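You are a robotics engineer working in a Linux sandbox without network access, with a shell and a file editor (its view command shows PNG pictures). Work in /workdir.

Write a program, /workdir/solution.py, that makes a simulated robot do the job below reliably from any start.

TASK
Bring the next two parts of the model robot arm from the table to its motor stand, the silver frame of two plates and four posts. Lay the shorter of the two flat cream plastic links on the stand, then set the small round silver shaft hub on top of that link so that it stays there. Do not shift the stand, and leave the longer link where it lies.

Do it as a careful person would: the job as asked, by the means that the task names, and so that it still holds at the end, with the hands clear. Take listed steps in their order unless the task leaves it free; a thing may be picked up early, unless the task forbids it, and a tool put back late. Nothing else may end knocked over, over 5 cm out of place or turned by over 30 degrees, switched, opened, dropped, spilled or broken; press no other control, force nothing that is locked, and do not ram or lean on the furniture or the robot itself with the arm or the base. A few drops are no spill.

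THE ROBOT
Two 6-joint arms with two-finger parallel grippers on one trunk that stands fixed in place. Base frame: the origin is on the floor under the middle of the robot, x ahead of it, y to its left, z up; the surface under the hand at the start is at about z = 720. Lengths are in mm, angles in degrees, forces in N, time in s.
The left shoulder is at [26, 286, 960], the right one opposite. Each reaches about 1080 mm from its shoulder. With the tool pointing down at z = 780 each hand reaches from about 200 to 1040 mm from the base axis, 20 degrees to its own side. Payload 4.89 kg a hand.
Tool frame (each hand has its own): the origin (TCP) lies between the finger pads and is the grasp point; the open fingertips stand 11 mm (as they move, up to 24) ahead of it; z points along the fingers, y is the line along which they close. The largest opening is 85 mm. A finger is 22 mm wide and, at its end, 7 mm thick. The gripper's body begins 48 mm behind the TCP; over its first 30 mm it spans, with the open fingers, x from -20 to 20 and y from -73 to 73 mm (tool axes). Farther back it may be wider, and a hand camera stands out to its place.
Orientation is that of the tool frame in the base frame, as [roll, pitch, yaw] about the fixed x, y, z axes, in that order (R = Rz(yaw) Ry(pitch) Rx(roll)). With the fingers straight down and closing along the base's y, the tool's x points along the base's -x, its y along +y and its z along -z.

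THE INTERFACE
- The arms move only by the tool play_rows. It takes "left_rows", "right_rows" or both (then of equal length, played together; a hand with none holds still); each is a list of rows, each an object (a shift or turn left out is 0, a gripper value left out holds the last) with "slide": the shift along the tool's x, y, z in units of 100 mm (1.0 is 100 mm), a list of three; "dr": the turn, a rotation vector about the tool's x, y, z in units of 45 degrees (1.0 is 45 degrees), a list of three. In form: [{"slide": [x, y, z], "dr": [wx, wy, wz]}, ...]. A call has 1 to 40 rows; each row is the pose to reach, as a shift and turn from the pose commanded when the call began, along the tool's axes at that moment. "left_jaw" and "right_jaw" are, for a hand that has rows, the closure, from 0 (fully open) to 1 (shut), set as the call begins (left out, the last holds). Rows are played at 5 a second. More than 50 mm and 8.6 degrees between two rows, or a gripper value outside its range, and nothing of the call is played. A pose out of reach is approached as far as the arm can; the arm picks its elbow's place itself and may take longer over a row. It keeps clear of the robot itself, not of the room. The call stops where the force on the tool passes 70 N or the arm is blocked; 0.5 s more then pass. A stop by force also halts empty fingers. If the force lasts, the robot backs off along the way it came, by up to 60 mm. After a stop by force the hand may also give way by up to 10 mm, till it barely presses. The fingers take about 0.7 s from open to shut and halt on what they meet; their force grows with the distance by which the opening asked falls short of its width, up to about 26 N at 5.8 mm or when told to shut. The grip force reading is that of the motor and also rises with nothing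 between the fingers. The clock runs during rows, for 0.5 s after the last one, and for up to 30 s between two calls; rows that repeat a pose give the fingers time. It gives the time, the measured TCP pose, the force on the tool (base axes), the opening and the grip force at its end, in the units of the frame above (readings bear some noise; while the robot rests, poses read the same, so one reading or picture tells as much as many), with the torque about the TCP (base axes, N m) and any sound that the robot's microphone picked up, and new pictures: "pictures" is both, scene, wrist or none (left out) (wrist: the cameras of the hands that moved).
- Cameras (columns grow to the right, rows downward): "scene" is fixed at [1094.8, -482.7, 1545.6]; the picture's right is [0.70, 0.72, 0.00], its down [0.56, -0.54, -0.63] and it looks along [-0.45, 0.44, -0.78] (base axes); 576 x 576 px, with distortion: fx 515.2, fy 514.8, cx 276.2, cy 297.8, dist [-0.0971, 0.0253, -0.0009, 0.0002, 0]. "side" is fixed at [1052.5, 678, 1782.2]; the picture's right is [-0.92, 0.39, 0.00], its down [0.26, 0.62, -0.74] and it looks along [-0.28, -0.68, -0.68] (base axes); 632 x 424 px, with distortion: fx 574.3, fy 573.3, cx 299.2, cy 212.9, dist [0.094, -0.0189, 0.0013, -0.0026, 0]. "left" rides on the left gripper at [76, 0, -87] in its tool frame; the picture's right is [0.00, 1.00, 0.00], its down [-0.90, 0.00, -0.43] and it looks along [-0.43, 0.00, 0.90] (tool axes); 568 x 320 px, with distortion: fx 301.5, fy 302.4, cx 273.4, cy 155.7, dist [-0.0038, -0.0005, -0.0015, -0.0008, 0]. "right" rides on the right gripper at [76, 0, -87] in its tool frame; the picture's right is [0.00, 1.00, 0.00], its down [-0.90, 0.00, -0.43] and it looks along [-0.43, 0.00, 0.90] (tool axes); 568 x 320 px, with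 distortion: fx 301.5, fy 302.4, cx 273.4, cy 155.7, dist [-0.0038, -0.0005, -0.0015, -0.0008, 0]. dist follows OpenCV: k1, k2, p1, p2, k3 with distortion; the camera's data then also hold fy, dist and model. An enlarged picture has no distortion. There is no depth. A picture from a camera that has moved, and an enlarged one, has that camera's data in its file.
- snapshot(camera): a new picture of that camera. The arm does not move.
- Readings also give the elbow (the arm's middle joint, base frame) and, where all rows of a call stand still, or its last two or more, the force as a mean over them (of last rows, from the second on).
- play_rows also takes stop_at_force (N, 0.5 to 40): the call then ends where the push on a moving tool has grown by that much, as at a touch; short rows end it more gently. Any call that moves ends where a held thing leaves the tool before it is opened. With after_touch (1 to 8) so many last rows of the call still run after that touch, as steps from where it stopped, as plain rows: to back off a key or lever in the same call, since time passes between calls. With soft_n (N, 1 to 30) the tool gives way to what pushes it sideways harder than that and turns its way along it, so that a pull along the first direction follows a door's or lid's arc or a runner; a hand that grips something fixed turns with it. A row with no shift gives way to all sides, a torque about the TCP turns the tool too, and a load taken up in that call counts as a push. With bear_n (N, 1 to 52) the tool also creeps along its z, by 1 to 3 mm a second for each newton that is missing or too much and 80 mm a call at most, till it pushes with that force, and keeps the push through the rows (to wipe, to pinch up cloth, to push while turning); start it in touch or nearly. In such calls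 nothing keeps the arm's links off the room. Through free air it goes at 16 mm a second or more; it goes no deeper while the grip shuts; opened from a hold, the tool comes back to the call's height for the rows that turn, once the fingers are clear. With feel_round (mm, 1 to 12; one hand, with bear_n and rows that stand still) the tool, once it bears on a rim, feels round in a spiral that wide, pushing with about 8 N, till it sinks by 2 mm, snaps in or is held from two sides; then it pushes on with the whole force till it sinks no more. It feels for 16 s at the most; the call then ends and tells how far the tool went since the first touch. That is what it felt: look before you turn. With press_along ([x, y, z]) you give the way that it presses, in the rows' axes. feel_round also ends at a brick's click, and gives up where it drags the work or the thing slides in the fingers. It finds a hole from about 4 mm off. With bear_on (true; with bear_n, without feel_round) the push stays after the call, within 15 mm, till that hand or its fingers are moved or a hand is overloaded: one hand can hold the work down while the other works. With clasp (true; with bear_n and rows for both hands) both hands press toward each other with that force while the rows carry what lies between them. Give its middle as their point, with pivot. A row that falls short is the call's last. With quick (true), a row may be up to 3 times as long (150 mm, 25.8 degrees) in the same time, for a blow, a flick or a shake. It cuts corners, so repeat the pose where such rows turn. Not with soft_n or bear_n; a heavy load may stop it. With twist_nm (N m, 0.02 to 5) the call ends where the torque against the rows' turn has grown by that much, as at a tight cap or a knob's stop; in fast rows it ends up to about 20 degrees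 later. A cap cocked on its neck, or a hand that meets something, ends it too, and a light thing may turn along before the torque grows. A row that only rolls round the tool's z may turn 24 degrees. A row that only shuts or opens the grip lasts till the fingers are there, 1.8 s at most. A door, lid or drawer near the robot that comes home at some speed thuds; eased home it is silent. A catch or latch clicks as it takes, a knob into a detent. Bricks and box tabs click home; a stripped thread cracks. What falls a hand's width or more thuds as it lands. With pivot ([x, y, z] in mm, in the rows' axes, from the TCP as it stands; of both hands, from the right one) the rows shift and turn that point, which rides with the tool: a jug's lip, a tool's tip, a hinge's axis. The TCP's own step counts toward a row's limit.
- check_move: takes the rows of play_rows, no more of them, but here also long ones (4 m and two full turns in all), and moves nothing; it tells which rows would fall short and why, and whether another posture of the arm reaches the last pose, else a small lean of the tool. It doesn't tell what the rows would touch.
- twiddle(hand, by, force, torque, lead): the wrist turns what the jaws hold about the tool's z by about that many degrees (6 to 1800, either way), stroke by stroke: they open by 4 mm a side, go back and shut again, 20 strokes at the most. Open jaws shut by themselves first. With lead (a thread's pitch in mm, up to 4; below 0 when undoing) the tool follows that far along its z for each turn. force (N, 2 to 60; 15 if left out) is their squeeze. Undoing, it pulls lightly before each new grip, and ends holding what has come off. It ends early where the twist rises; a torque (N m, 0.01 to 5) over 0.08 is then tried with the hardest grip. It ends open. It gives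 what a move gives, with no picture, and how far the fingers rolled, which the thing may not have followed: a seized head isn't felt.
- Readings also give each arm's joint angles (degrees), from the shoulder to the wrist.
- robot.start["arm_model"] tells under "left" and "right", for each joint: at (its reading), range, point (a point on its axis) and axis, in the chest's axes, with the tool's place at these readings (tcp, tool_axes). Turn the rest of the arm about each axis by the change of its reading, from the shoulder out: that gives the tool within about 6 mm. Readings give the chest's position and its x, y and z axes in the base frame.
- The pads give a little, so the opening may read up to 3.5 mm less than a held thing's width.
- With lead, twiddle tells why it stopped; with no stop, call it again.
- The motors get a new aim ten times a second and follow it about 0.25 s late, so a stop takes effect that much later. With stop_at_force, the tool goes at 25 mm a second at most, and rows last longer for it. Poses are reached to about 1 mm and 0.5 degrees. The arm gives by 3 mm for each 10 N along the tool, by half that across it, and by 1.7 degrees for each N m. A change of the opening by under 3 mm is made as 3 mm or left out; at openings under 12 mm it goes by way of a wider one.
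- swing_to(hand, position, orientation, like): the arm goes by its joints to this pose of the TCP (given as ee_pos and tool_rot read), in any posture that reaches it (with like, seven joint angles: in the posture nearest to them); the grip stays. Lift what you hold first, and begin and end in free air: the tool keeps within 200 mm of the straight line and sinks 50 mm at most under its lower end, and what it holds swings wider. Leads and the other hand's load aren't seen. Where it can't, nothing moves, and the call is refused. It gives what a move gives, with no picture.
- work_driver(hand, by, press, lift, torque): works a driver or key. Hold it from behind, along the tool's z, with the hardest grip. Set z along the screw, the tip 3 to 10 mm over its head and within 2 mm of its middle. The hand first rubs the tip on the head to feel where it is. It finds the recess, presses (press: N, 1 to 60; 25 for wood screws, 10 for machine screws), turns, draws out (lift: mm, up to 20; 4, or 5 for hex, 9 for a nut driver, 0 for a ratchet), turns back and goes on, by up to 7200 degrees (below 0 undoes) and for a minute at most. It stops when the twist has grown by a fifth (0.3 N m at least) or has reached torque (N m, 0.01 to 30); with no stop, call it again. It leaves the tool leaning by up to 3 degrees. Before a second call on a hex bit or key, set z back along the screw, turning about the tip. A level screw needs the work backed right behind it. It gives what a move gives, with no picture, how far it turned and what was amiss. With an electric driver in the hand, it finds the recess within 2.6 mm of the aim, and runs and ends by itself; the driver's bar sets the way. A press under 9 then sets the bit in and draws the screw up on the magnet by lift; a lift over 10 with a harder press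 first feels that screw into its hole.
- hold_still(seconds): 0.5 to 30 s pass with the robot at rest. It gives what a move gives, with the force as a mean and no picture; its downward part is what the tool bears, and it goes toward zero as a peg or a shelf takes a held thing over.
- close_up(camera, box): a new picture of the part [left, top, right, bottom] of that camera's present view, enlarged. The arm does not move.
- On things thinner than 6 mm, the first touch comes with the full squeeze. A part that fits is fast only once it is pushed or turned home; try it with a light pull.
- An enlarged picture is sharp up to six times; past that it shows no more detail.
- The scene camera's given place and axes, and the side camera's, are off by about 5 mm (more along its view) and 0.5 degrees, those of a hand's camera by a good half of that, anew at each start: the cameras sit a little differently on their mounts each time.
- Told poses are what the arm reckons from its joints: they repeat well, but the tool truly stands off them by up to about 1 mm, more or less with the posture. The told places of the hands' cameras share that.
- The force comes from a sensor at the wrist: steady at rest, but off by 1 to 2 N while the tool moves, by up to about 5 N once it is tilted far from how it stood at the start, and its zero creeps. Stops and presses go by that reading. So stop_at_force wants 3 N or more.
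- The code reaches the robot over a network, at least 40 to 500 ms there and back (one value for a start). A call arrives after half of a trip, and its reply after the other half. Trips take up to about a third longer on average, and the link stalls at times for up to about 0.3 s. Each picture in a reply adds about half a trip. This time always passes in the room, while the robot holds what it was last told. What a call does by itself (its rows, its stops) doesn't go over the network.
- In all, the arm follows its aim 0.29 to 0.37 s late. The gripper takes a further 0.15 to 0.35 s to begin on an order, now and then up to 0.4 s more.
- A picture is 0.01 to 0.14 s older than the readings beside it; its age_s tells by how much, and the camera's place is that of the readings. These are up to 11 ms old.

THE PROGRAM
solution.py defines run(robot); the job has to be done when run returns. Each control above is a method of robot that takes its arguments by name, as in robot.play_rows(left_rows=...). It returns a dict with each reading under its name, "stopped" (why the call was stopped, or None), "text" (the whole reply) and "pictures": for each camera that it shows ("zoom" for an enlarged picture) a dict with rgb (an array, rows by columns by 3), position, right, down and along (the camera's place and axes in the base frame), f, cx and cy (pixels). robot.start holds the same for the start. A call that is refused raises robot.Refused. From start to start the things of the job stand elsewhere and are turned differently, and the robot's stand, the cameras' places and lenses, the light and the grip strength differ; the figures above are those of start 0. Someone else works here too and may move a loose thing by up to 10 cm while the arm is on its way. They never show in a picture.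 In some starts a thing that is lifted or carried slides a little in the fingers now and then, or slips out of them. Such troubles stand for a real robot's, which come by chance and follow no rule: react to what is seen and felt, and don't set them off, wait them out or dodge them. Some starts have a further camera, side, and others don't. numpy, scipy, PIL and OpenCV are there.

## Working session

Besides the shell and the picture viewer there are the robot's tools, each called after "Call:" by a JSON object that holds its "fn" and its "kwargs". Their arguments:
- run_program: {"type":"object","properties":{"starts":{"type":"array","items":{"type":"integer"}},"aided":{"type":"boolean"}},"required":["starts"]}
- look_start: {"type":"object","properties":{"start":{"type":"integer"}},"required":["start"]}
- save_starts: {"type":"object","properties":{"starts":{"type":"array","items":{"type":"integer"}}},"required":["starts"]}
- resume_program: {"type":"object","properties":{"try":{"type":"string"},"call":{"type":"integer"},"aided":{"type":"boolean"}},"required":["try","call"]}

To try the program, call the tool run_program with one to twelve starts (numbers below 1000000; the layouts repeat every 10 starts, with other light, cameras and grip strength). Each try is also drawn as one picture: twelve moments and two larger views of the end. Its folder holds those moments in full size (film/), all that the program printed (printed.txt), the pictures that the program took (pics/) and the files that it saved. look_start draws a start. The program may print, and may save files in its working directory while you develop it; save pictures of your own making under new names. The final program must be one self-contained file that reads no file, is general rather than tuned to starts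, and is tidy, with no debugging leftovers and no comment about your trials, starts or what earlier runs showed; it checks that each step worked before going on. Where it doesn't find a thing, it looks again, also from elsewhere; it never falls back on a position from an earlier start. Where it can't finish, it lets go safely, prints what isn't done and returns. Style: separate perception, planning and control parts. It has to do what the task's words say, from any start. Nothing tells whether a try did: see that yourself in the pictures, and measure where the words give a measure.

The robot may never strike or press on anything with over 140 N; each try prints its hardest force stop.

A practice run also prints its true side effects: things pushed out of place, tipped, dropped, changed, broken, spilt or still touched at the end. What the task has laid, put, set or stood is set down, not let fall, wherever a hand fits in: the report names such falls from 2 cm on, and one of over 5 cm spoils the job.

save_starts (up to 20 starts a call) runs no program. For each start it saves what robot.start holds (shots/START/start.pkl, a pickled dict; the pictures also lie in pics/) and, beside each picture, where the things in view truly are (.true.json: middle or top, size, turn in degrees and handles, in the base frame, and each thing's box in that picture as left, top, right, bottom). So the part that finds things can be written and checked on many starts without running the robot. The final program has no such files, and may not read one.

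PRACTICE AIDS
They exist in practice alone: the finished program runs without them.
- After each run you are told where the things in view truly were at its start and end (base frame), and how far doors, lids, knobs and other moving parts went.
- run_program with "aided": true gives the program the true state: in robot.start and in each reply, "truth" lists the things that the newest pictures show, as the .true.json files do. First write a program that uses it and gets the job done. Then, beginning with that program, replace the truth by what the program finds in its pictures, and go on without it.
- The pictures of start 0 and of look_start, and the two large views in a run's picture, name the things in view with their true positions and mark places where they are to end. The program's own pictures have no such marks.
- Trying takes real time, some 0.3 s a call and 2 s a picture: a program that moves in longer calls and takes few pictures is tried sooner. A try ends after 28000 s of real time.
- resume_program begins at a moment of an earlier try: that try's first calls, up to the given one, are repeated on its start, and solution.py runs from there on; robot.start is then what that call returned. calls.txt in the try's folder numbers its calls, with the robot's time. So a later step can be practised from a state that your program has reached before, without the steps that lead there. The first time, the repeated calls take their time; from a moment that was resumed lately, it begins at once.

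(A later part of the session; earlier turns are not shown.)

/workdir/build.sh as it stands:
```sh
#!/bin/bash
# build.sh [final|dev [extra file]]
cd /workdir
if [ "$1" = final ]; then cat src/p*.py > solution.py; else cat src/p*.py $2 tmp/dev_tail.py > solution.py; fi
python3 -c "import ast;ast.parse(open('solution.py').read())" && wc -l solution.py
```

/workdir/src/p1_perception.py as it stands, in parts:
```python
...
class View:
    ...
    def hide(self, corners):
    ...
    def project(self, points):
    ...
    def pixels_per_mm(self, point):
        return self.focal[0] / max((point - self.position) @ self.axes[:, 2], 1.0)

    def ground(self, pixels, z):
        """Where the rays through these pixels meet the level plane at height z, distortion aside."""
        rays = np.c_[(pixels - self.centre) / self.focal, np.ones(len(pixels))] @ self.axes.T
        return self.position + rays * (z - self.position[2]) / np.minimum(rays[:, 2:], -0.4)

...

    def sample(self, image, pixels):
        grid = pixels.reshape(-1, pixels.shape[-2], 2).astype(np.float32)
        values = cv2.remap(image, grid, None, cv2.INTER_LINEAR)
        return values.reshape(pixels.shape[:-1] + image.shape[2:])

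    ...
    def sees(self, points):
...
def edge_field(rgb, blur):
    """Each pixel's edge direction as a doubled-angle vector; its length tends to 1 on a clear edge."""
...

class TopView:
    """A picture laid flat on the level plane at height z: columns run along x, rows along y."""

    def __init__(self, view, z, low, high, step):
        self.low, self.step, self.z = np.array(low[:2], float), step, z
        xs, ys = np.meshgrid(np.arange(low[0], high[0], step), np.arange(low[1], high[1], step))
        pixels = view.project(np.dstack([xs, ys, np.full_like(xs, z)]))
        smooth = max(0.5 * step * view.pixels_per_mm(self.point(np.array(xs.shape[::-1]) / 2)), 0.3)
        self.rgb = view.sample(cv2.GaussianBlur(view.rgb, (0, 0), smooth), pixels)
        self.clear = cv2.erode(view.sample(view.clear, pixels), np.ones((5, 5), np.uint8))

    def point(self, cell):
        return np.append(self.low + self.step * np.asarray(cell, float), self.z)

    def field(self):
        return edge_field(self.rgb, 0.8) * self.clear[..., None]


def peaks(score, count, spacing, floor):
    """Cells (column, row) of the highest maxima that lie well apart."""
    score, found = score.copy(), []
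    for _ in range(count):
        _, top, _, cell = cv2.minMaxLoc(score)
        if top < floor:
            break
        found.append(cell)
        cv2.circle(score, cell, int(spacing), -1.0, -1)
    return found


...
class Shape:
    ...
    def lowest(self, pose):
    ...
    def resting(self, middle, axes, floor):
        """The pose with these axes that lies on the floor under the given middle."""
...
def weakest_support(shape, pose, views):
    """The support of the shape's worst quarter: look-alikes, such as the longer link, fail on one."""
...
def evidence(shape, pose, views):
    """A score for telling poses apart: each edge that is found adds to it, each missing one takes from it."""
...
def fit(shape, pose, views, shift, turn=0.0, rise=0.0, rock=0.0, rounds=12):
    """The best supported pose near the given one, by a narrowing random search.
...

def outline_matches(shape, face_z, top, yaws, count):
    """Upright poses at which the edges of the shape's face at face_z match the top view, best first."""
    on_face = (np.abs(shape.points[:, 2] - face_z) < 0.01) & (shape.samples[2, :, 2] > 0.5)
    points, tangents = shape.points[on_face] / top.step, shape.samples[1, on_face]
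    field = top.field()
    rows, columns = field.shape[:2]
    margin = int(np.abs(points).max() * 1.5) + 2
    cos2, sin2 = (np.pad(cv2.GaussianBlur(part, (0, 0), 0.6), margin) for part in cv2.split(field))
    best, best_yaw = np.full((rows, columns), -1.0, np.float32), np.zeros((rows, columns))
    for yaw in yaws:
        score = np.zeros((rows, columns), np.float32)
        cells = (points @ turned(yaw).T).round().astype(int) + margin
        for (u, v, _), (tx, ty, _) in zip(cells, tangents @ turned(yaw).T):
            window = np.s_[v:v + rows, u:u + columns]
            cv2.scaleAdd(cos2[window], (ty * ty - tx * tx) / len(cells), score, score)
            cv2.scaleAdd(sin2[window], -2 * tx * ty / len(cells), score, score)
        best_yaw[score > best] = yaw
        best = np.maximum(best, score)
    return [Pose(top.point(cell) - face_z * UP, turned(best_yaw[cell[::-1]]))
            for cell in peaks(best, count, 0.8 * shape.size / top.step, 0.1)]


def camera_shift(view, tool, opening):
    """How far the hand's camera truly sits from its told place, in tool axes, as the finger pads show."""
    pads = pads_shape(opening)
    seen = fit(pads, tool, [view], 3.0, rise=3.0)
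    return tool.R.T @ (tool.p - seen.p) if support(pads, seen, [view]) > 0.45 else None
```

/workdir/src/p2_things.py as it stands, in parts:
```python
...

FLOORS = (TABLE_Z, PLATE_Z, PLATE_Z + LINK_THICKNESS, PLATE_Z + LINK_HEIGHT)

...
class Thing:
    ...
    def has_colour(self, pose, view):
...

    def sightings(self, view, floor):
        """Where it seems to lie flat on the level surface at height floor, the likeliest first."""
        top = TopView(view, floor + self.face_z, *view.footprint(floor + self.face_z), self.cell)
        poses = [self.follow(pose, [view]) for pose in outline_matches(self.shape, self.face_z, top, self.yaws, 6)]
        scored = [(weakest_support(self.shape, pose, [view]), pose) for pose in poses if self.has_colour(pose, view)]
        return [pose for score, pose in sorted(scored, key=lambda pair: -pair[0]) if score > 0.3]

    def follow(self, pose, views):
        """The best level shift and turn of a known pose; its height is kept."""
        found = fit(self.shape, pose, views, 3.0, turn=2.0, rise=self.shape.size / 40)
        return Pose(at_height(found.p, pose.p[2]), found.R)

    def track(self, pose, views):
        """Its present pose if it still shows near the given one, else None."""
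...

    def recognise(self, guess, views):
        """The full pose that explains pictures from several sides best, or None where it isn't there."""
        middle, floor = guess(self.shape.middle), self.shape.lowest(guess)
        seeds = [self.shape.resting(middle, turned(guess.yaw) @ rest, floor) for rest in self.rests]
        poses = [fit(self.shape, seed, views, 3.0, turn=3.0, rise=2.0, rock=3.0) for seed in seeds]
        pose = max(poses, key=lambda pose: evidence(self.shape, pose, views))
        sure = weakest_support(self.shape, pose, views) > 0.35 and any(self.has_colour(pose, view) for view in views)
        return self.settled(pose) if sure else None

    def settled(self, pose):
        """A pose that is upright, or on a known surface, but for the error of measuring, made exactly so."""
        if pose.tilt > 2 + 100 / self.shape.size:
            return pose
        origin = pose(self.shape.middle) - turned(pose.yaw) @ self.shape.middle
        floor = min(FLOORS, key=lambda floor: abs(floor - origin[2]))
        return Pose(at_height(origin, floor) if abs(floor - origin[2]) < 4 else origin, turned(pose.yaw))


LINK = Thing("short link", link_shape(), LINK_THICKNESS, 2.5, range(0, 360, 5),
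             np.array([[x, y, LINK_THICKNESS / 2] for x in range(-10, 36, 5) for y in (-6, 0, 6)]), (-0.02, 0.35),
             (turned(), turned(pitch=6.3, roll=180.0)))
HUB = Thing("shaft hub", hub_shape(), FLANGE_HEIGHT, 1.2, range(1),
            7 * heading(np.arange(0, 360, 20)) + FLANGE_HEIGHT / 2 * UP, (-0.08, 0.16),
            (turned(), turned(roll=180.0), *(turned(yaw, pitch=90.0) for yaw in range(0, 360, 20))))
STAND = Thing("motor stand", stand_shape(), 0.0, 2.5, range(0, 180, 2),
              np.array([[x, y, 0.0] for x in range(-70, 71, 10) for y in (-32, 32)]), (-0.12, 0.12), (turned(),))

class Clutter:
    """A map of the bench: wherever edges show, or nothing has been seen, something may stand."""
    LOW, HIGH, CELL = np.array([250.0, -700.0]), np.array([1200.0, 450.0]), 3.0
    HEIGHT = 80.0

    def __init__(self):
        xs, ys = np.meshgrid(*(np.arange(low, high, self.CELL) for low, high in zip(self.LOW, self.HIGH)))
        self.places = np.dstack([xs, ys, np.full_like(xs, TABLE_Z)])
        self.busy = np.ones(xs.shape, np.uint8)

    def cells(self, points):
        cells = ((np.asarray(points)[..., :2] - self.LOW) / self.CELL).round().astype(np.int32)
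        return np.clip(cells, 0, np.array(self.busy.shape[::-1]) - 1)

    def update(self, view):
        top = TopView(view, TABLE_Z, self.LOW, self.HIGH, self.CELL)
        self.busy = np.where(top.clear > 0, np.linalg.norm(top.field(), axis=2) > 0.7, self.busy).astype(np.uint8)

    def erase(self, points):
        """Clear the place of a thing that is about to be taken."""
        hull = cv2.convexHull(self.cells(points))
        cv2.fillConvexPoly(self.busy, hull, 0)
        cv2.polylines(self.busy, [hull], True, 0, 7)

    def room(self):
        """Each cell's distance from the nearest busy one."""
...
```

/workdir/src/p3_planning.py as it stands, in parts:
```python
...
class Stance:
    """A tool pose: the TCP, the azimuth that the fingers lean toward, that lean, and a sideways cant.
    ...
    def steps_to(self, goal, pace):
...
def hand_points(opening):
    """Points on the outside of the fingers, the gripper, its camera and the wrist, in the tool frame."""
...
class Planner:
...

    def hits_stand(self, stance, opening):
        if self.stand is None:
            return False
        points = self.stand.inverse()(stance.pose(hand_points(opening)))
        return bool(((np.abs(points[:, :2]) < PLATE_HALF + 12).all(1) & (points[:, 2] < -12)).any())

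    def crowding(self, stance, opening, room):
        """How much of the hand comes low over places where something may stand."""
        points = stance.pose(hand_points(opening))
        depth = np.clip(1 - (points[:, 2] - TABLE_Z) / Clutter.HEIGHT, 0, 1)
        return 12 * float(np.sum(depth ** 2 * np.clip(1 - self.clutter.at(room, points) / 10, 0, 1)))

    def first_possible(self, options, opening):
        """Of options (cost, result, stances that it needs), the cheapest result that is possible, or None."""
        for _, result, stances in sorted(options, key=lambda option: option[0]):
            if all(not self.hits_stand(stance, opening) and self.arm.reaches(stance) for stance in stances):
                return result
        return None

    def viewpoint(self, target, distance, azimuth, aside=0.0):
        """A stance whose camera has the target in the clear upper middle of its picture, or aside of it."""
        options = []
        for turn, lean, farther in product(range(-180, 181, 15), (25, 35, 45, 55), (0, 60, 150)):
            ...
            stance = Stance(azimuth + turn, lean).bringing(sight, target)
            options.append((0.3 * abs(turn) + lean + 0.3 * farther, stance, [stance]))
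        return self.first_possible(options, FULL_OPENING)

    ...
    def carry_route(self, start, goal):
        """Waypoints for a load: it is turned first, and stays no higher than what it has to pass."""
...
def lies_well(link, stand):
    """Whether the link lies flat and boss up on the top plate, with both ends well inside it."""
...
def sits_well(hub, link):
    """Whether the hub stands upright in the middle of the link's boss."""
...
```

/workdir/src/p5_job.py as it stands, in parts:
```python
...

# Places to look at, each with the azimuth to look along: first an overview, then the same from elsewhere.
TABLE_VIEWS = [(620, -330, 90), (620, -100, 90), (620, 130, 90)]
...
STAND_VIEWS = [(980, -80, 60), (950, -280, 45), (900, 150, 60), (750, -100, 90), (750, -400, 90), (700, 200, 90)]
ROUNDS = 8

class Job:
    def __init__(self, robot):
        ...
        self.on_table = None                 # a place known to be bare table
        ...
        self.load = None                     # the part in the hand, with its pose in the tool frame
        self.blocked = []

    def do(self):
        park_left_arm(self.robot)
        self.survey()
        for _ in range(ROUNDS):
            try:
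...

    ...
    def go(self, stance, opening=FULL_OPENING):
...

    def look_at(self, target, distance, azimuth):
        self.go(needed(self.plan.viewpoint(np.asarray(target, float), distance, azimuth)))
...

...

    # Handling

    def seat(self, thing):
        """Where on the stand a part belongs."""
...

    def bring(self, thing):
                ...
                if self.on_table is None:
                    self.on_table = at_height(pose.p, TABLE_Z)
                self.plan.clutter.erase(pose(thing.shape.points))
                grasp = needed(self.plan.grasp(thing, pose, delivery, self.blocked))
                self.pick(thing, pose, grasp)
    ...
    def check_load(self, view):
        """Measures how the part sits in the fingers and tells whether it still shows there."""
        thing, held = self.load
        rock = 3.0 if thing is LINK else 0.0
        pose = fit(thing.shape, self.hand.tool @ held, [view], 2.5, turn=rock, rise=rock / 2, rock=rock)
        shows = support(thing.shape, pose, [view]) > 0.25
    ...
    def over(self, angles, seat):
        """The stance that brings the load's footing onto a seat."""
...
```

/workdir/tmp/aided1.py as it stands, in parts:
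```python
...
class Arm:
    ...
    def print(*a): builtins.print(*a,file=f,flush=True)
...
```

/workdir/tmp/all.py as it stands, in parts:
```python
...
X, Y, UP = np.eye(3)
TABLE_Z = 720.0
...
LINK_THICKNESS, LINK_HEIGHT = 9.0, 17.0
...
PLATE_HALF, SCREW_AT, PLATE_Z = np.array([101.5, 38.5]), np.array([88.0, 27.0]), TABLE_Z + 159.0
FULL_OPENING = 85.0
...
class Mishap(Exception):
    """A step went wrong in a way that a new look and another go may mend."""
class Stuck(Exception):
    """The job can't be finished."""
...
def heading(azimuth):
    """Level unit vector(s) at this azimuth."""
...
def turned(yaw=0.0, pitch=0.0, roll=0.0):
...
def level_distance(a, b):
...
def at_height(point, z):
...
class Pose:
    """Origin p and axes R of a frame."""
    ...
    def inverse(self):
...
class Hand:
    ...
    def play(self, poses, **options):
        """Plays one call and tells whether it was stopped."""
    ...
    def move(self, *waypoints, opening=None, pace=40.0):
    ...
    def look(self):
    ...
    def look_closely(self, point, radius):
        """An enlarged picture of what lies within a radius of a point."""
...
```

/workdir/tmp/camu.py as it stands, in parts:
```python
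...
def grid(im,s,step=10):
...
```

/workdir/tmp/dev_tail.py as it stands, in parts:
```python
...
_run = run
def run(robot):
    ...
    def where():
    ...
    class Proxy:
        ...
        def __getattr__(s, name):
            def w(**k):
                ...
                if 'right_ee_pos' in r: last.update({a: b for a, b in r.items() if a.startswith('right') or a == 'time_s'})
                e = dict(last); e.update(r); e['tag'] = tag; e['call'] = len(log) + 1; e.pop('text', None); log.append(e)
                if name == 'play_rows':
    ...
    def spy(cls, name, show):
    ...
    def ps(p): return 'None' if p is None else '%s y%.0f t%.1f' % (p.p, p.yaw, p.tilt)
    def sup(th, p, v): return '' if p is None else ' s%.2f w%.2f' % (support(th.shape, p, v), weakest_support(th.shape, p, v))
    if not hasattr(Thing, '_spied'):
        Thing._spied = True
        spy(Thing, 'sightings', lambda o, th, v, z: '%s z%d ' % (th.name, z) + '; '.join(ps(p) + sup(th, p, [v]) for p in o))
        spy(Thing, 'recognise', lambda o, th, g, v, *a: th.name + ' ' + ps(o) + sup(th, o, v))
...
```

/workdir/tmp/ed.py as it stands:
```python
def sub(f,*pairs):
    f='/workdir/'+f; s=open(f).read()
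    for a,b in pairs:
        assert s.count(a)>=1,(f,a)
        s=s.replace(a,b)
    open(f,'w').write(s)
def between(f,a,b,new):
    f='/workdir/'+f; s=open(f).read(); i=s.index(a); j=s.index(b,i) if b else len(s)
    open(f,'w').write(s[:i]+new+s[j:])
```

```bash
cd /workdir && python3 - <<'E'
import json,glob,collections
import numpy as np
d=collections.defaultdict(list)
for s in range(10):
    seen={}
    for f in glob.glob(f'shots/{s}/pics/*.true.json')+glob.glob(f'shots/{s}/*.true.json'):
        j=json.load(open(f)); 
        for t in (j if isinstance(j,list) else j.get('things',j)):
            seen[t['name']]=t
    for n,t in seen.items(): d[n].append((t.get('centre') or t.get('top'),t.get('foot_top_z'),t.get('size')))
for n,v in d.items():
    c=np.array([a[0] for a in v]); print(n,len(v),c.min(0),c.max(0),v[0][1],v[0][2])
E
```

```text
short link 10 [ 457. -262.  728.] [653.  68. 728.] [720.0, 737.0] [110.0, 44.0, 17.0]
motor stand 10 [ 947. -146.  799.] [1047.  -46.  799.] [720.0, 879.0] [203.0, 77.0, 159.0]
shaft hub 10 [ 459. -167.  726.] [707. 134. 726.] [720.0, 732.0] [20.0, 20.0, 12.0]
power supply plug 10 [725.  98. 757.] [825. 198. 757.] [736.0, 777.0] [34.0, 36.0, 41.0]
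left outlet box switch 10 [726. 162. 750.] [826. 262. 750.] None None
long link 10 [ 550. -421.  728.] [ 650. -321.  728.] [720.0, 737.0] [145.0, 44.0, 17.0]
power supply cord 9 [699.  53. 735.] [799. 153. 735.] None None
printed wheel 9 [ 722. -252.  760.] [ 822. -152.  760.] None None
test probe 8 [ 704. -360.  726.] [ 804. -260.  726.] [717.0, 736.0] [111.0, 14.0, 14.0]
motor test rig 6 [ 722. -180.  751.] [ 822. -130.  751.] [720.0, 782.0] [170.0, 76.0, 62.0]
speed knob 7 [ 709. -118.  752.] [809. -68. 752.] None None
direction switch 5 [ 739. -125.  756.] [839. -75. 756.] None None
USB plug 5 [ 848. -198.  752.] [ 898. -148.  752.] [740.0, 764.0] [12.0, 11.0, 24.0]
black meter lead 3 [ 840. -160.  732.] [ 890. -110.  732.] None None
USB cable 4 [ 862. -329.  735.] [ 912. -279.  735.] None None
wire connector 4 [ 980. -230.  881.] [1030. -180.  881.] [879.0, 884.0] [16.0, 19.0, 5.0]
motor return lead 3 [798. -16. 726.] [798.  34. 726.] None None
motor lead 1 [827. -29. 726.] [827. -29. 726.] None None
```

View /workdir/runs/008_start28/pics/000_scene.png

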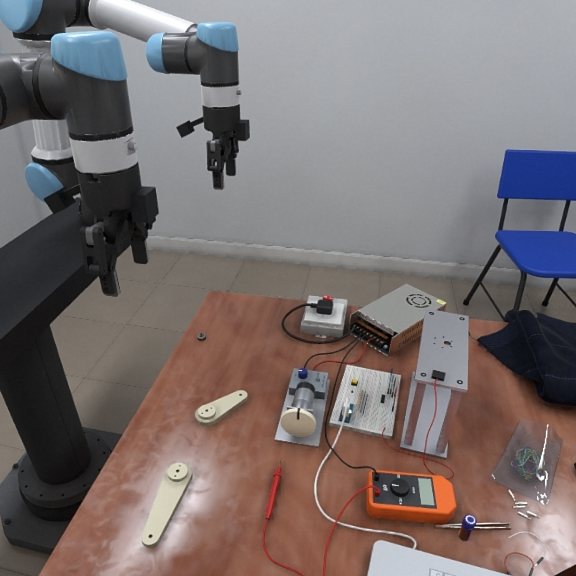

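```bash
cd /workdir && cp -r src src_v1 && python3 - <<'E'
import sys; sys.path.insert(0,'tmp')
from ed import *
P='src/p1_perception.py'
between(P,'    def ground(self, pixels, z):','    def sample(self, image, pixels):','')
between(P,'class TopView:','def peaks(','''def changes(before, after):
    """How surely (0 to 1) each pixel differs from an earlier picture that was taken from about the same place."""
    marks = at_height(after.position, TABLE_Z) + 100 * heading(np.arange(0, 360, 90))
    warp = cv2.getPerspectiveTransform(*(view.project(marks).astype(np.float32) for view in (before, after)))
    old, old_clear = (cv2.warpPerspective(image, warp, after.clear.shape[::-1]) for image in (before.rgb, before.clear))
    old, new = (np.log(cv2.GaussianBlur(rgb, (0, 0), 0.8) + 30) for rgb in (old, after.rgb))
    new -= np.median(new - old, axis=(0, 1))
    excess = np.maximum(new - cv2.dilate(old, None), cv2.erode(old, None) - new).max(2)
    return np.clip(excess / 0.1 - 0.3, 0, 1).astype(np.float32) * cv2.erode(old_clear, None, iterations=2)


class Level:
    """A grid on the level plane at height z, to lay pictures flat on: columns run along x, rows along y."""

    def __init__(self, area, z, step):
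        self.step = step
        xs, ys = np.meshgrid(*(np.arange(low, high, step) for low, high in zip(*area)))
        self.places = np.dstack([xs, ys, np.full_like(xs, z)]).astype(np.float32)

    def point(self, cell):
        return self.places[cell[1], cell[0]].astype(float)

    def flatten(self, view, image):
        """An image of this view on the grid, and where the view sees the grid."""
        pixels = view.project(self.places)
        smooth = max(0.5 * self.step * view.pixels_per_mm(self.places[0, 0]), 0.3)
        clear = cv2.erode(view.sample(view.clear, pixels), None, iterations=2)
        return view.sample(cv2.GaussianBlur(image, (0, 0), smooth), pixels), clear

    def edges(self, views):
        """The views' mean edge field, in which edges that lie off the plane fade, and how many see each cell."""
        total = count = 0
        for view in views:
            rgb, clear = self.flatten(view, view.rgb)
            total, count = total + edge_field(rgb, 0.8) * clear[..., None], count + clear
        return total / np.maximum(count, 1)[..., None], count


def around(point, reach):
    return point[:2] - reach, point[:2] + reach


''')
sub(P,('''        return self.focal[0] / max((point - self.position) @ self.axes[:, 2], 1.0)''','''        return self.focal[0] / max(self.position[2] - point[2], 50.0)'''))
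between(P,'def outline_matches(','def camera_shift(','''def outline_matches(shape, face_z, level, views, yaws, count):
    """Upright poses at which the edges of the shape's face at face_z match those on a level, best first."""
    on_face = (np.abs(shape.points[:, 2] - face_z) < 0.01) & (shape.samples[2, :, 2] > 0.5)
    points, tangents = shape.points[on_face] / level.step, shape.samples[1, on_face]
    field, seen = level.edges(views)
    field *= (seen / (seen + 0.5))[..., None]
    rows, columns = seen.shape
    margin = int(np.abs(points).max() * 1.5) + 2
    cos2, sin2 = (np.pad(cv2.GaussianBlur(part, (0, 0), 0.6), margin) for part in cv2.split(field))
    best, best_yaw = np.full((rows, columns), -1.0, np.float32), np.zeros((rows, columns))
    for yaw in yaws:
        score = np.zeros((rows, columns), np.float32)
        cells = (points @ turned(yaw).T).round().astype(int) + margin
        for (u, v, _), (tx, ty, _) in zip(cells, tangents @ turned(yaw).T):
            window = np.s_[v:v + rows, u:u + columns]
            cv2.scaleAdd(cos2[window], (ty * ty - tx * tx) / len(cells), score, score)
            cv2.scaleAdd(sin2[window], -2 * tx * ty / len(cells), score, score)
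        best_yaw[score > best] = yaw
        best = np.maximum(best, score)
    return [Pose(level.point(cell) - face_z * UP, turned(best_yaw[cell[::-1]]))
            for cell in peaks(best, count, 0.8 * shape.size / level.step, 0.05)]


def changed_places(earlier, later, area, size, count):
    """Points at which two rounds of the same views agree that something of about this size has come or gone."""
    differences = [changes(before, after) for before, after in zip(earlier, later)]
    levels, scores = [Level(area, z, 4.0) for z in np.arange(TABLE_Z + 8, PLATE_Z + 30, 8)], []
    for level in levels:
        flat, clear = np.array([level.flatten(*pair) for pair in zip(later, differences)]).swapaxes(0, 1)
        agreed = ((flat * clear).sum(0) / np.maximum(clear.sum(0), 2)) ** 2
        scores.append(cv2.GaussianBlur(agreed, (0, 0), (3 + size / 4) / level.step))
    best = np.argmax(scores, axis=0)
    return [levels[best[cell[::-1]]].point(cell) for cell in peaks(np.max(scores, axis=0), count, 4 + size / 4, 0.03)]


''')
E
grep -n "pixels_per_mm" src/*.py
```

```text
src/p1_perception.py:35:    def pixels_per_mm(self, point):
src/p1_perception.py:93:        smooth = max(0.5 * self.step * view.pixels_per_mm(self.places[0, 0]), 0.3)
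src/p1_perception.py:247:        blur = float(np.clip(np.round(2 * blur_mm * view.pixels_per_mm(origins[0])) / 2, 0.7, 8))
```

```bash
cd /workdir && python3 - <<'E'
import sys; sys.path.insert(0,'tmp')
from ed import *
P='src/p1_perception.py'
sub(P,('''        return self.focal[0] / max(self.position[2] - point[2], 50.0)''','''        return self.focal[0] / max((point - self.position) @ self.axes[:, 2], 1.0)'''),
('''        smooth = max(0.5 * self.step * view.pixels_per_mm(self.places[0, 0]), 0.3)
''','''        smooth = 0.5 * self.step * view.pixels_per_mm(at_height(view.position, self.places[0, 0, 2]))
'''),('cv2.GaussianBlur(image, (0, 0), smooth)','cv2.GaussianBlur(image, (0, 0), np.clip(smooth, 0.3, 10))'))
P='src/p2_things.py'
sub(P,('FLOORS = (','BENCH = np.array([350.0, -600.0]), np.array([1200.0, 350.0])\nFLOORS = ('))
between(P,'    def sightings(','    def follow(','''    def outlines(self, views, floor, area, count):
        level = Level(area, floor + self.face_z, self.cell)
        return outline_matches(self.shape, self.face_z, level, views, self.yaws, count)

    def sightings(self, views, floor, area=BENCH):
        """Where it seems to lie flat on the level surface at height floor, the likeliest first."""
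        scored = []
        for guess in self.outlines(views, floor, area, 8):
            seeing = [view for view in views if view.sees(guess(self.skin)).mean() > 0.5]
            if seeing:
                pose = self.follow(guess, seeing)
                if any(self.has_colour(pose, view) for view in seeing):
                    scored.append((weakest_support(self.shape, pose, seeing), pose))
        return [pose for score, pose in sorted(scored, key=lambda pair: -pair[0]) if score > 0.28]

    def landings(self, earlier, later):
        """Where it may have fallen to between two rounds of the same views, the likeliest first."""
        return [Pose(place - self.shape.middle, turned())
                for place in changed_places(earlier, later, BENCH, self.shape.size, 4)]

''')
between(P,'    def recognise(','    def settled(','''    def recognise(self, guess, views):
        """The full pose that explains pictures from several sides best, or None where it isn't there."""
        floor = self.shape.lowest(guess)
        pose = fit(self.shape, guess, views, 3.0, turn=3.0, rise=2.0, rock=3.0)
        if weakest_support(self.shape, pose, views) < 0.6:
            places = [guess, *self.outlines(views, floor, around(guess.p, self.shape.size + 10), 1)]
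            seeds = [self.shape.resting(place(self.shape.middle), turned(place.yaw) @ rest, floor)
                     for place in places for rest in self.rests]
            poses = [pose] + [fit(self.shape, seed, views, 3.0, turn=3.0, rise=4.0, rock=6.0) for seed in seeds]
            poses.sort(key=lambda pose: -evidence(self.shape, pose, views))
            poses = [fit(self.shape, pose, views, 1.5, turn=2.0, rise=2.0, rock=4.0) for pose in poses[:3]]
            pose = max(poses, key=lambda pose: evidence(self.shape, pose, views))
        sure = weakest_support(self.shape, pose, views) > 0.33 and any(self.has_colour(pose, view) for view in views)
        return self.settled(pose) if sure else None

''')
sub(P,('''             (turned(), turned(pitch=6.3, roll=180.0)))''','''             tuple(turned(0, pitch, flip + roll) for flip in (0, 180)
                   for pitch, roll in ((0, 0), (15, 0), (-15, 0), (0, 25), (0, -25))))'''))
between(P,'class Clutter:','    def erase(','''class Clutter:
    """A map of the bench: wherever edges show, or nothing has been seen, something may stand."""
    CELL, HEIGHT = 3.0, 80.0

    def __init__(self):
        self.level = Level(BENCH, TABLE_Z, self.CELL)
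        self.places = self.level.places
        self.busy = np.ones(self.places.shape[:2], np.uint8)

    def cells(self, points):
        cells = ((np.asarray(points)[..., :2] - BENCH[0]) / self.CELL).round().astype(np.int32)
        return np.clip(cells, 0, np.array(self.busy.shape[::-1]) - 1)

    def update(self, views):
        field, seen = self.level.edges(views)
        self.busy = np.where(seen > 0, np.linalg.norm(field, axis=2) > 0.55, self.busy).astype(np.uint8)

''')
P='src/p3_planning.py'
between(P,'    def hits_stand(','    def crowding(','''    def hits_stand(self, stance, opening, clearance):
        """Whether the hand, where it is over the stand's plate, comes lower than a clearance above it."""
        if self.stand is None:
            return False
        points = self.stand.inverse()(stance.pose(hand_points(opening)))
        return bool(((np.abs(points[:, :2]) < PLATE_HALF + 15).all(1) & (points[:, 2] < clearance)).any())

''')
sub(P,('def first_possible(self, options, opening):','def first_possible(self, options, opening, clearance=-12.0):'),
('not self.hits_stand(stance, opening) and','not self.hits_stand(stance, opening, clearance) and'),
('''            options.append((0.3 * abs(turn) + lean + 0.3 * farther, stance, [stance]))
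        return self.first_possible(options, FULL_OPENING)''','''            options.append((0.3 * abs(turn) + lean + 0.3 * farther, stance, [stance]))
        return self.first_possible(options, FULL_OPENING, clearance=50.0)'''))
P='src/p5_job.py'
between(P,'# Places to look at','ROUNDS =','''# Places to look at, each with the azimuth to look along: overlapping rounds, and further views from elsewhere.
TABLE_VIEWS = [(np.array([700.0, y, TABLE_Z]), 90) for y in range(-420, 200, 115)]
STAND_VIEWS = [(np.array([980.0, y, PLATE_Z - 40]), 45) for y in (30, -100, -230)]
MORE_VIEWS = [(560, 100, 180), (560, -250, 180), (600, -500, 135), (800, -400, 60), (800, -100, 60), (800, 200, 60)]
''')
sub(P,('''        self.blocked = []
''','''        self.blocked = []                    # stances at which a grasp went wrong
        self.first_views = []                # the bench before anything was moved
'''),('''        self.survey()
        for _''','''        self.first_views = self.survey()
        for thing in self.guesses:
            self.guesses[thing] = thing.sightings(self.first_views[:len(TABLE_VIEWS)], TABLE_Z)[:2]
        for _'''))
between(P,'    def look_at(self','    # Handling','''    def look_at(self, places, distance=400.0):
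        """Pictures of those places that the camera can be brought to."""
        views = []
        for target, azimuth in places:
            stance = self.plan.viewpoint(np.asarray(target, float), distance, azimuth)
            if stance is not None:
                self.go(stance)
                views.append(self.hand.look())
        return views

    def survey(self):
        views = self.look_at(TABLE_VIEWS)
        self.plan.clutter.update(views)
        return views + self.look_at(STAND_VIEWS)

    def search(self, thing, floor):
        """Guesses from further views, each place seen from two sides."""
        for x, y, azimuth in MORE_VIEWS:
            views = self.look_at([([x, y + step, floor], azimuth) for step in (-50, 50)], 330.0)
            yield from thing.sightings(views, floor)[:2] if views else []

    def look_over_stand(self):
        """Finds the stand and gives a picture of its whole top."""
        def guesses():
            if self.plan.stand is None:
                yield from STAND.sightings(self.first_views, PLATE_Z)[:2]
            else:
                yield self.plan.stand
            yield from STAND.sightings(self.look_at(STAND_VIEWS), PLATE_Z)[:2]
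            yield from self.search(STAND, PLATE_Z)

        for guess in guesses():
            delivery = self.plan.delivery(guess.p, guess.yaw)
            views = self.look_at([(guess.p, delivery.azimuth)], 250.0) if delivery else []
            stand = STAND.track(guess, views) if views else None
            if stand is not None and weakest_support(STAND.shape, stand, views) > 0.2:
                self.plan.stand = stand
                return views[0]
        raise Stuck("the stand wasn't found")

    def examine(self, thing, guess):
        """Looks at a part from two sides and gives its pose, or None where it isn't there."""
        middle, views = guess(thing.shape.middle), []
        for aside in (95.0, -95.0):
            stance = self.plan.viewpoint(middle, 225.0, min(self.hand.stance.azimuth, 120), aside)
            if stance is None:
                return None
            self.go(stance)
            views.append(self.hand.look_closely(middle, thing.shape.size + 28))
        return thing.recognise(guess, views)

    def find(self, thing):
        def guesses():
            yield from self.guesses[thing]
            views = self.survey()
            yield from thing.landings(self.first_views, views)
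            yield from thing.sightings(views[:len(TABLE_VIEWS)], TABLE_Z)[:2]
            yield from self.search(thing, TABLE_Z)

        for guess in guesses():
            pose = self.examine(thing, guess)
            if pose is not None:
                self.guesses[thing] = [pose]
                return pose
        raise Stuck(f"the {thing.name} wasn't found")

    def disregard(self, link):
        """Leaves a place of the link out of the later search for changes on the bench."""
        for view in self.first_views:
            view.hide(np.vstack([link(LINK.shape.points) + margin for margin in 6 * heading(np.arange(0, 360, 45))]))

    def next_part(self):
        """Inspects the stand and tells which part isn't in place yet, if any."""
        view = self.look_over_stand()
        if self.laid_link is not None:
            self.laid_link = LINK.track(self.laid_link, [view])
        if self.laid_link is None:
            link = self.part_on_stand(LINK, view, [PLATE_Z])
            if link is None or not lies_well(link, self.plan.stand):
                return LINK
            self.laid_link = link
            self.disregard(link)
        hub = self.part_on_stand(HUB, view, PLATE_Z + np.array([LINK_HEIGHT, LINK_THICKNESS, 0.0]))
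        return None if hub is not None and sits_well(hub, self.laid_link) else HUB

    def part_on_stand(self, thing, view, floors):
        for floor in floors:
            for guess in thing.sightings([view], floor, around(self.plan.stand.p, 150.0))[:2]:
                if (np.abs(self.plan.stand.inverse()(guess.p)[:2]) < PLATE_HALF + 10).all():
                    pose = self.examine(thing, guess)
                    if pose is not None:
                        self.guesses[thing] = [pose]
                        return pose
        return None

''')
sub(P,('''                    self.on_table = at_height(pose.p, TABLE_Z)
''','''                    self.on_table = at_height(pose.p, TABLE_Z)
                    self.disregard(pose)
'''),('''                thing, held = self.load
                self.guesses[thing], self.load = [thing.shape.resting((self.hand.tool @ held).p, turned(), TABLE_Z)], None
''','''                self.guesses[self.load[0]], self.load = [], None
'''))
T='tmp/dev_tail.py'
sub(T,('''lambda o, th, v, z: '%s z%d ' % (th.name, z) + '; '.join(ps(p) + sup(th, p, [v]) for p in o))''','''lambda o, th, v, z, *a: '%s z%d ' % (th.name, z) + '; '.join(ps(p) + sup(th, p, [u for u in v if u.sees(p(th.skin)).mean() > .5]) for p in o))
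        spy(Thing, 'landings', lambda o, th, *a: '; '.join(str(p(th.shape.middle)) for p in o))'''),
('''def sup(th, p, v): return '' if p is None else''','''def sup(th, p, v): return '' if p is None or not v else'''),
("e['tag'] = tag;","e['tag'] = tag; e['args'] = {a: b for a, b in k.items() if 'rows' not in a};"))
E
cat > tmp/drop.py <<'E'


def test(robot):
    """Practice only: lets the parts fall on purpose at random moments of their carries."""
    rnd = np.random.default_rng(int(abs(np.sum(robot.start['pictures']['scene']['position'])) * 1000))
    left = {LINK: DROPS[0], HUB: DROPS[1]}
    deliver = Job.deliver
    def patched(job, azimuth):
        hand, thing = job.hand, job.load[0]
        if not left[thing]:
            return deliver(job, azimuth)
        left[thing] -= 1
        angles = Stance(azimuth, hand.stance.lean)
        base = job.plan.stand if thing is LINK else job.laid_link
        lookout = job.over(angles, at_height(base.p - 33 * heading(azimuth), job.seat(thing)[2] + 18))
        path = [hand.stance]
        for w in job.plan.carry_route(hand.stance, lookout):
            st = path[-1].steps_to(w, 40.)
            if len(st) > 1 or np.linalg.norm(w.p - path[-1].p) > 2: path += st
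        d = np.array([level_distance(s.p, lookout.p) for s in path])
        k = int(np.argmin(np.abs(d - rnd.uniform(*SPAN)) - 1e-3 * np.arange(len(d))))
        hand.follow(path[1:k + 1] or [path[0]])
        hand.load_width = None
        tip = rnd.uniform(-1, 1, 2) * TIP
        if TIP and path[k].p[2] > 800:
            try: hand.move(replace(path[k], lean=path[k].lean - abs(tip[0]), cant=tip[1] / 2))
            except Mishap: pass
        hand.follow([hand.stance] * 6, right_jaw=1 - (hand.opening + 8) / 85)
        hand.play([hand.tool] * 5)
        t = [t for c in ('scene', 'right') for t in robot.snapshot(camera=c).get('truth', []) if t['name'] == thing.name][:1]
        print('dropped', thing.name, '->', [(x['centre'], x['yaw'], x['tilt']) for x in t])
        raise Mishap('drop')
    Job.deliver = patched
    try: _run(robot)
    finally: Job.deliver = deliver
E
cat > tmp/mk.sh <<'E'
#!/bin/bash
# mk.sh "DROPS=(1,1);SPAN=(0,300);TIP=30"
cd /workdir; (echo; echo; echo "$1"; cat tmp/drop.py) > tmp/drop_cfg.py; ./build.sh dev tmp/drop_cfg.py
E
chmod +x tmp/mk.sh; tmp/mk.sh "DROPS=(2,2);SPAN=(250,450);TIP=40"
```

```text
1407 solution.py
```

Call:
{"fn": "run_program", "kwargs": {"starts": [28,30], "aided": true}}

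```text
start 28: the program ran to its end; ended at 620 s after 363 calls; force stops 0; side effects: hub was dropped, not set down; picture: runs/009_start28/film.png
truly, at the start (base frame, mm): short link middle [624.0, -209.0, 728.0], turned 52.0 degrees; motor stand middle [997.0, -146.0, 799.0], turned -98.0 degrees; shaft hub middle [517.0, -12.0, 726.0], turned 30.0 degrees; long link middle [600.0, -421.0, 728.0], turned -90.0 degrees; power supply plug middle [775.0, 98.0, 757.0], turned -90.0 degrees; left outlet box switch middle [776.0, 162.0, 750.0], turned to 10.0 degrees (shut -10.0, open 10.0); printed wheel middle [772.0, -252.0, 760.0], turned to 0.0 degrees (shut 0.0, open 360.0); power supply cord middle [749.0, 53.0, 735.0]; test probe middle [754.0, -360.0, 726.0], turned -90.0 degrees; motor test rig middle [772.0, -180.0, 751.0], turned -90.0 degrees; speed knob middle [759.0, -118.0, 752.0], turned to 0.0 degrees (shut 0.0, open 270.0); direction switch middle [789.0, -125.0, 756.0], turned to -0.0 degrees (shut -25.0, open 25.0); motor return lead middle [798.0, -16.0, 726.0]; USB plug middle [848.0, -198.0, 752.0], turned -96.0 degrees
truly, at the end (base frame, mm): short link middle [998.0, -142.0, 887.0], turned 65.0 degrees; motor stand middle [997.0, -146.0, 799.0], turned -98.0 degrees; shaft hub middle [635.0, -205.0, 728.0], turned 125.0 degrees; printed wheel middle [772.0, -252.0, 760.0], turned to 0.0 degrees (shut 0.0, open 360.0); speed knob middle [759.0, -118.0, 752.0], turned to 0.0 degrees (shut 0.0, open 270.0); motor test rig middle [772.0, -180.0, 751.0], turned -90.0 degrees; long link middle [600.0, -421.0, 728.0], turned -90.0 degrees; direction switch middle [789.0, -125.0, 756.0], turned to -0.0 degrees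 (shut -25.0, open 25.0); test probe middle [754.0, -360.0, 726.0], turned -90.0 degrees; USB plug middle [848.0, -198.0, 752.0], turned -96.0 degrees; wire connector middle [980.0, -230.0, 881.0], turned -102.0 degrees; black meter lead middle [840.0, -160.0, 732.0]
truly, parts that move: left outlet box switch turns from -10 (shut) to 10 (open) degrees: 10 at the start, 10 to 10 on the way, 10 at the end; printed wheel turns from 0 (shut) to 360 (open) degrees: 0 at the start, 0 to 0 on the way, 0 at the end; speed knob turns from 0 (shut) to 270 (open) degrees: 0 at the start, 0 to 0 on the way, 0 at the end; direction switch turns from -25 (shut) to 25 (open) degrees: -0 at the start, -0 to -0 on the way, -0 at the end; meter dial turns from 0 (shut) to 270 (open) degrees: 0 at the start, 0 to 0 on the way, 0 at the end; space bar slides from 0 (shut) to 2 (open) mm: -0 at the start, -0 to -0 on the way, -0 at the end; test button slides from 0 (shut) to 2 (open) mm: -0 at the start, -0 to -0 on the way, -0 at the end; voltage trimmer turns from 0 (shut) to 240 (open) degrees: 120 at the start, 120 to 120 on the way, 120 at the end
dropped short link -> [([603.0, -149.0, 728.0], 175.0, 0)]
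Trying again: drop.
Trying again: the part slipped out of the fingers.
dropped shaft hub -> [([633.0, -34.0, 726.0], -112.0, 180)]
Trying again: drop.
dropped shaft hub -> [([635.0, -205.0, 728.0], 125.0, 140)]
Trying again: drop.
Trying again: the shaft hub is no longer where it was.
Trying again: the shaft hub is no longer where it was.
Trying again: the shaft hub is no longer where it was.
Trying again: the shaft hub is no longer where it was.
Trying again: the shaft hub is no longer where it was.
Trying again: the shaft hub is no longer where it was.
Trying again: the shaft hub is no longer where it was.
Trying again: the shaft hub is no longer where it was.
Not done, the shaft hub isn't on the link: the shaft hub couldn't be picked up the right way.

start 30: the program ran to its end; ended at 670 s after 390 calls; force stops 0; side effects: rig toggle was changed; picture: runs/009_start30/film.png
truly, at the start (base frame, mm): short link middle [653.0, -132.0, 728.0], turned -164.0 degrees; motor stand middle [997.0, -146.0, 799.0], turned -98.0 degrees; shaft hub middle [622.0, 30.0, 726.0], turned 55.0 degrees; left outlet box switch middle [776.0, 162.0, 750.0], turned to 10.0 degrees (shut -10.0, open 10.0); power supply plug middle [775.0, 98.0, 757.0], turned -90.0 degrees; long link middle [600.0, -421.0, 728.0], turned -90.0 degrees; printed wheel middle [772.0, -252.0, 760.0], turned to 0.0 degrees (shut 0.0, open 360.0); power supply cord middle [749.0, 53.0, 735.0]; speed knob middle [759.0, -118.0, 752.0], turned to 0.0 degrees (shut 0.0, open 270.0); motor test rig middle [772.0, -180.0, 751.0], turned -90.0 degrees
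truly, at the end (base frame, mm): short link middle [999.0, -142.0, 887.0], turned 61.0 degrees; motor stand middle [997.0, -146.0, 799.0], turned -98.0 degrees; shaft hub middle [684.0, -71.0, 730.0], turned -165.0 degrees; printed wheel middle [772.0, -252.0, 760.0], turned to -0.0 degrees (shut 0.0, open 360.0); speed knob middle [756.0, -118.0, 752.0], turned to 0.0 degrees (shut 0.0, open 270.0); motor test rig middle [770.0, -180.0, 751.0], turned -89.0 degrees; long link middle [600.0, -421.0, 728.0], turned -90.0 degrees; direction switch middle [786.0, -120.0, 756.0], turned to -25.0 degrees (shut -25.0, open 25.0); test probe middle [754.0, -360.0, 726.0], turned -90.0 degrees; USB plug middle [848.0, -198.0, 752.0], turned -96.0 degrees; wire connector middle [980.0, -230.0, 881.0], turned -102.0 degrees; black meter lead middle [840.0, -160.0, 732.0]
truly, parts that move: left outlet box switch turns from -10 (shut) to 10 (open) degrees: 10 at the start, 10 to 10 on the way, 10 at the end; printed wheel turns from 0 (shut) to 360 (open) degrees: 0 at the start, 0 to 0 on the way, -0 at the end; speed knob turns from 0 (shut) to 270 (open) degrees: 0 at the start, 0 to 0 on the way, 0 at the end; meter dial turns from 0 (shut) to 270 (open) degrees: 0 at the start, 0 to 0 on the way, 0 at the end; space bar slides from 0 (shut) to 2 (open) mm: -0 at the start, -0 to -0 on the way, -0 at the end; direction switch turns from -25 (shut) to 25 (open) degrees: -0 at the start, -25 to -0 on the way, -25 at the end; test button slides from 0 (shut) to 2 (open) mm: -0 at the start, -0 to -0 on the way, -0 at the end; voltage trimmer turns from 0 (shut) to 240 (open) degrees: 120 at the start, 120 to 120 on the way, 120 at the end
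dropped short link -> [([702.0, -119.0, 728.0], 61.0, 0)]
Trying again: drop.
Trying again: something is in the way of the fingers at the short link.
Trying again: something is in the way of the fingers at the short link.
Trying again: something is in the way of the fingers at the short link.
Trying again: the part slipped out of the fingers.
dropped shaft hub -> [([669.0, -9.0, 726.0], -147.0, 0)]
Trying again: drop.
dropped shaft hub -> [([672.0, 2.0, 726.0], -176.0, 180)]
Trying again: drop.
Trying again: the shaft hub is no longer where it was.
Trying again: the shaft hub is no longer where it was.
Not done, the shaft hub isn't on the link: the shaft hub couldn't be picked up the right way.
```

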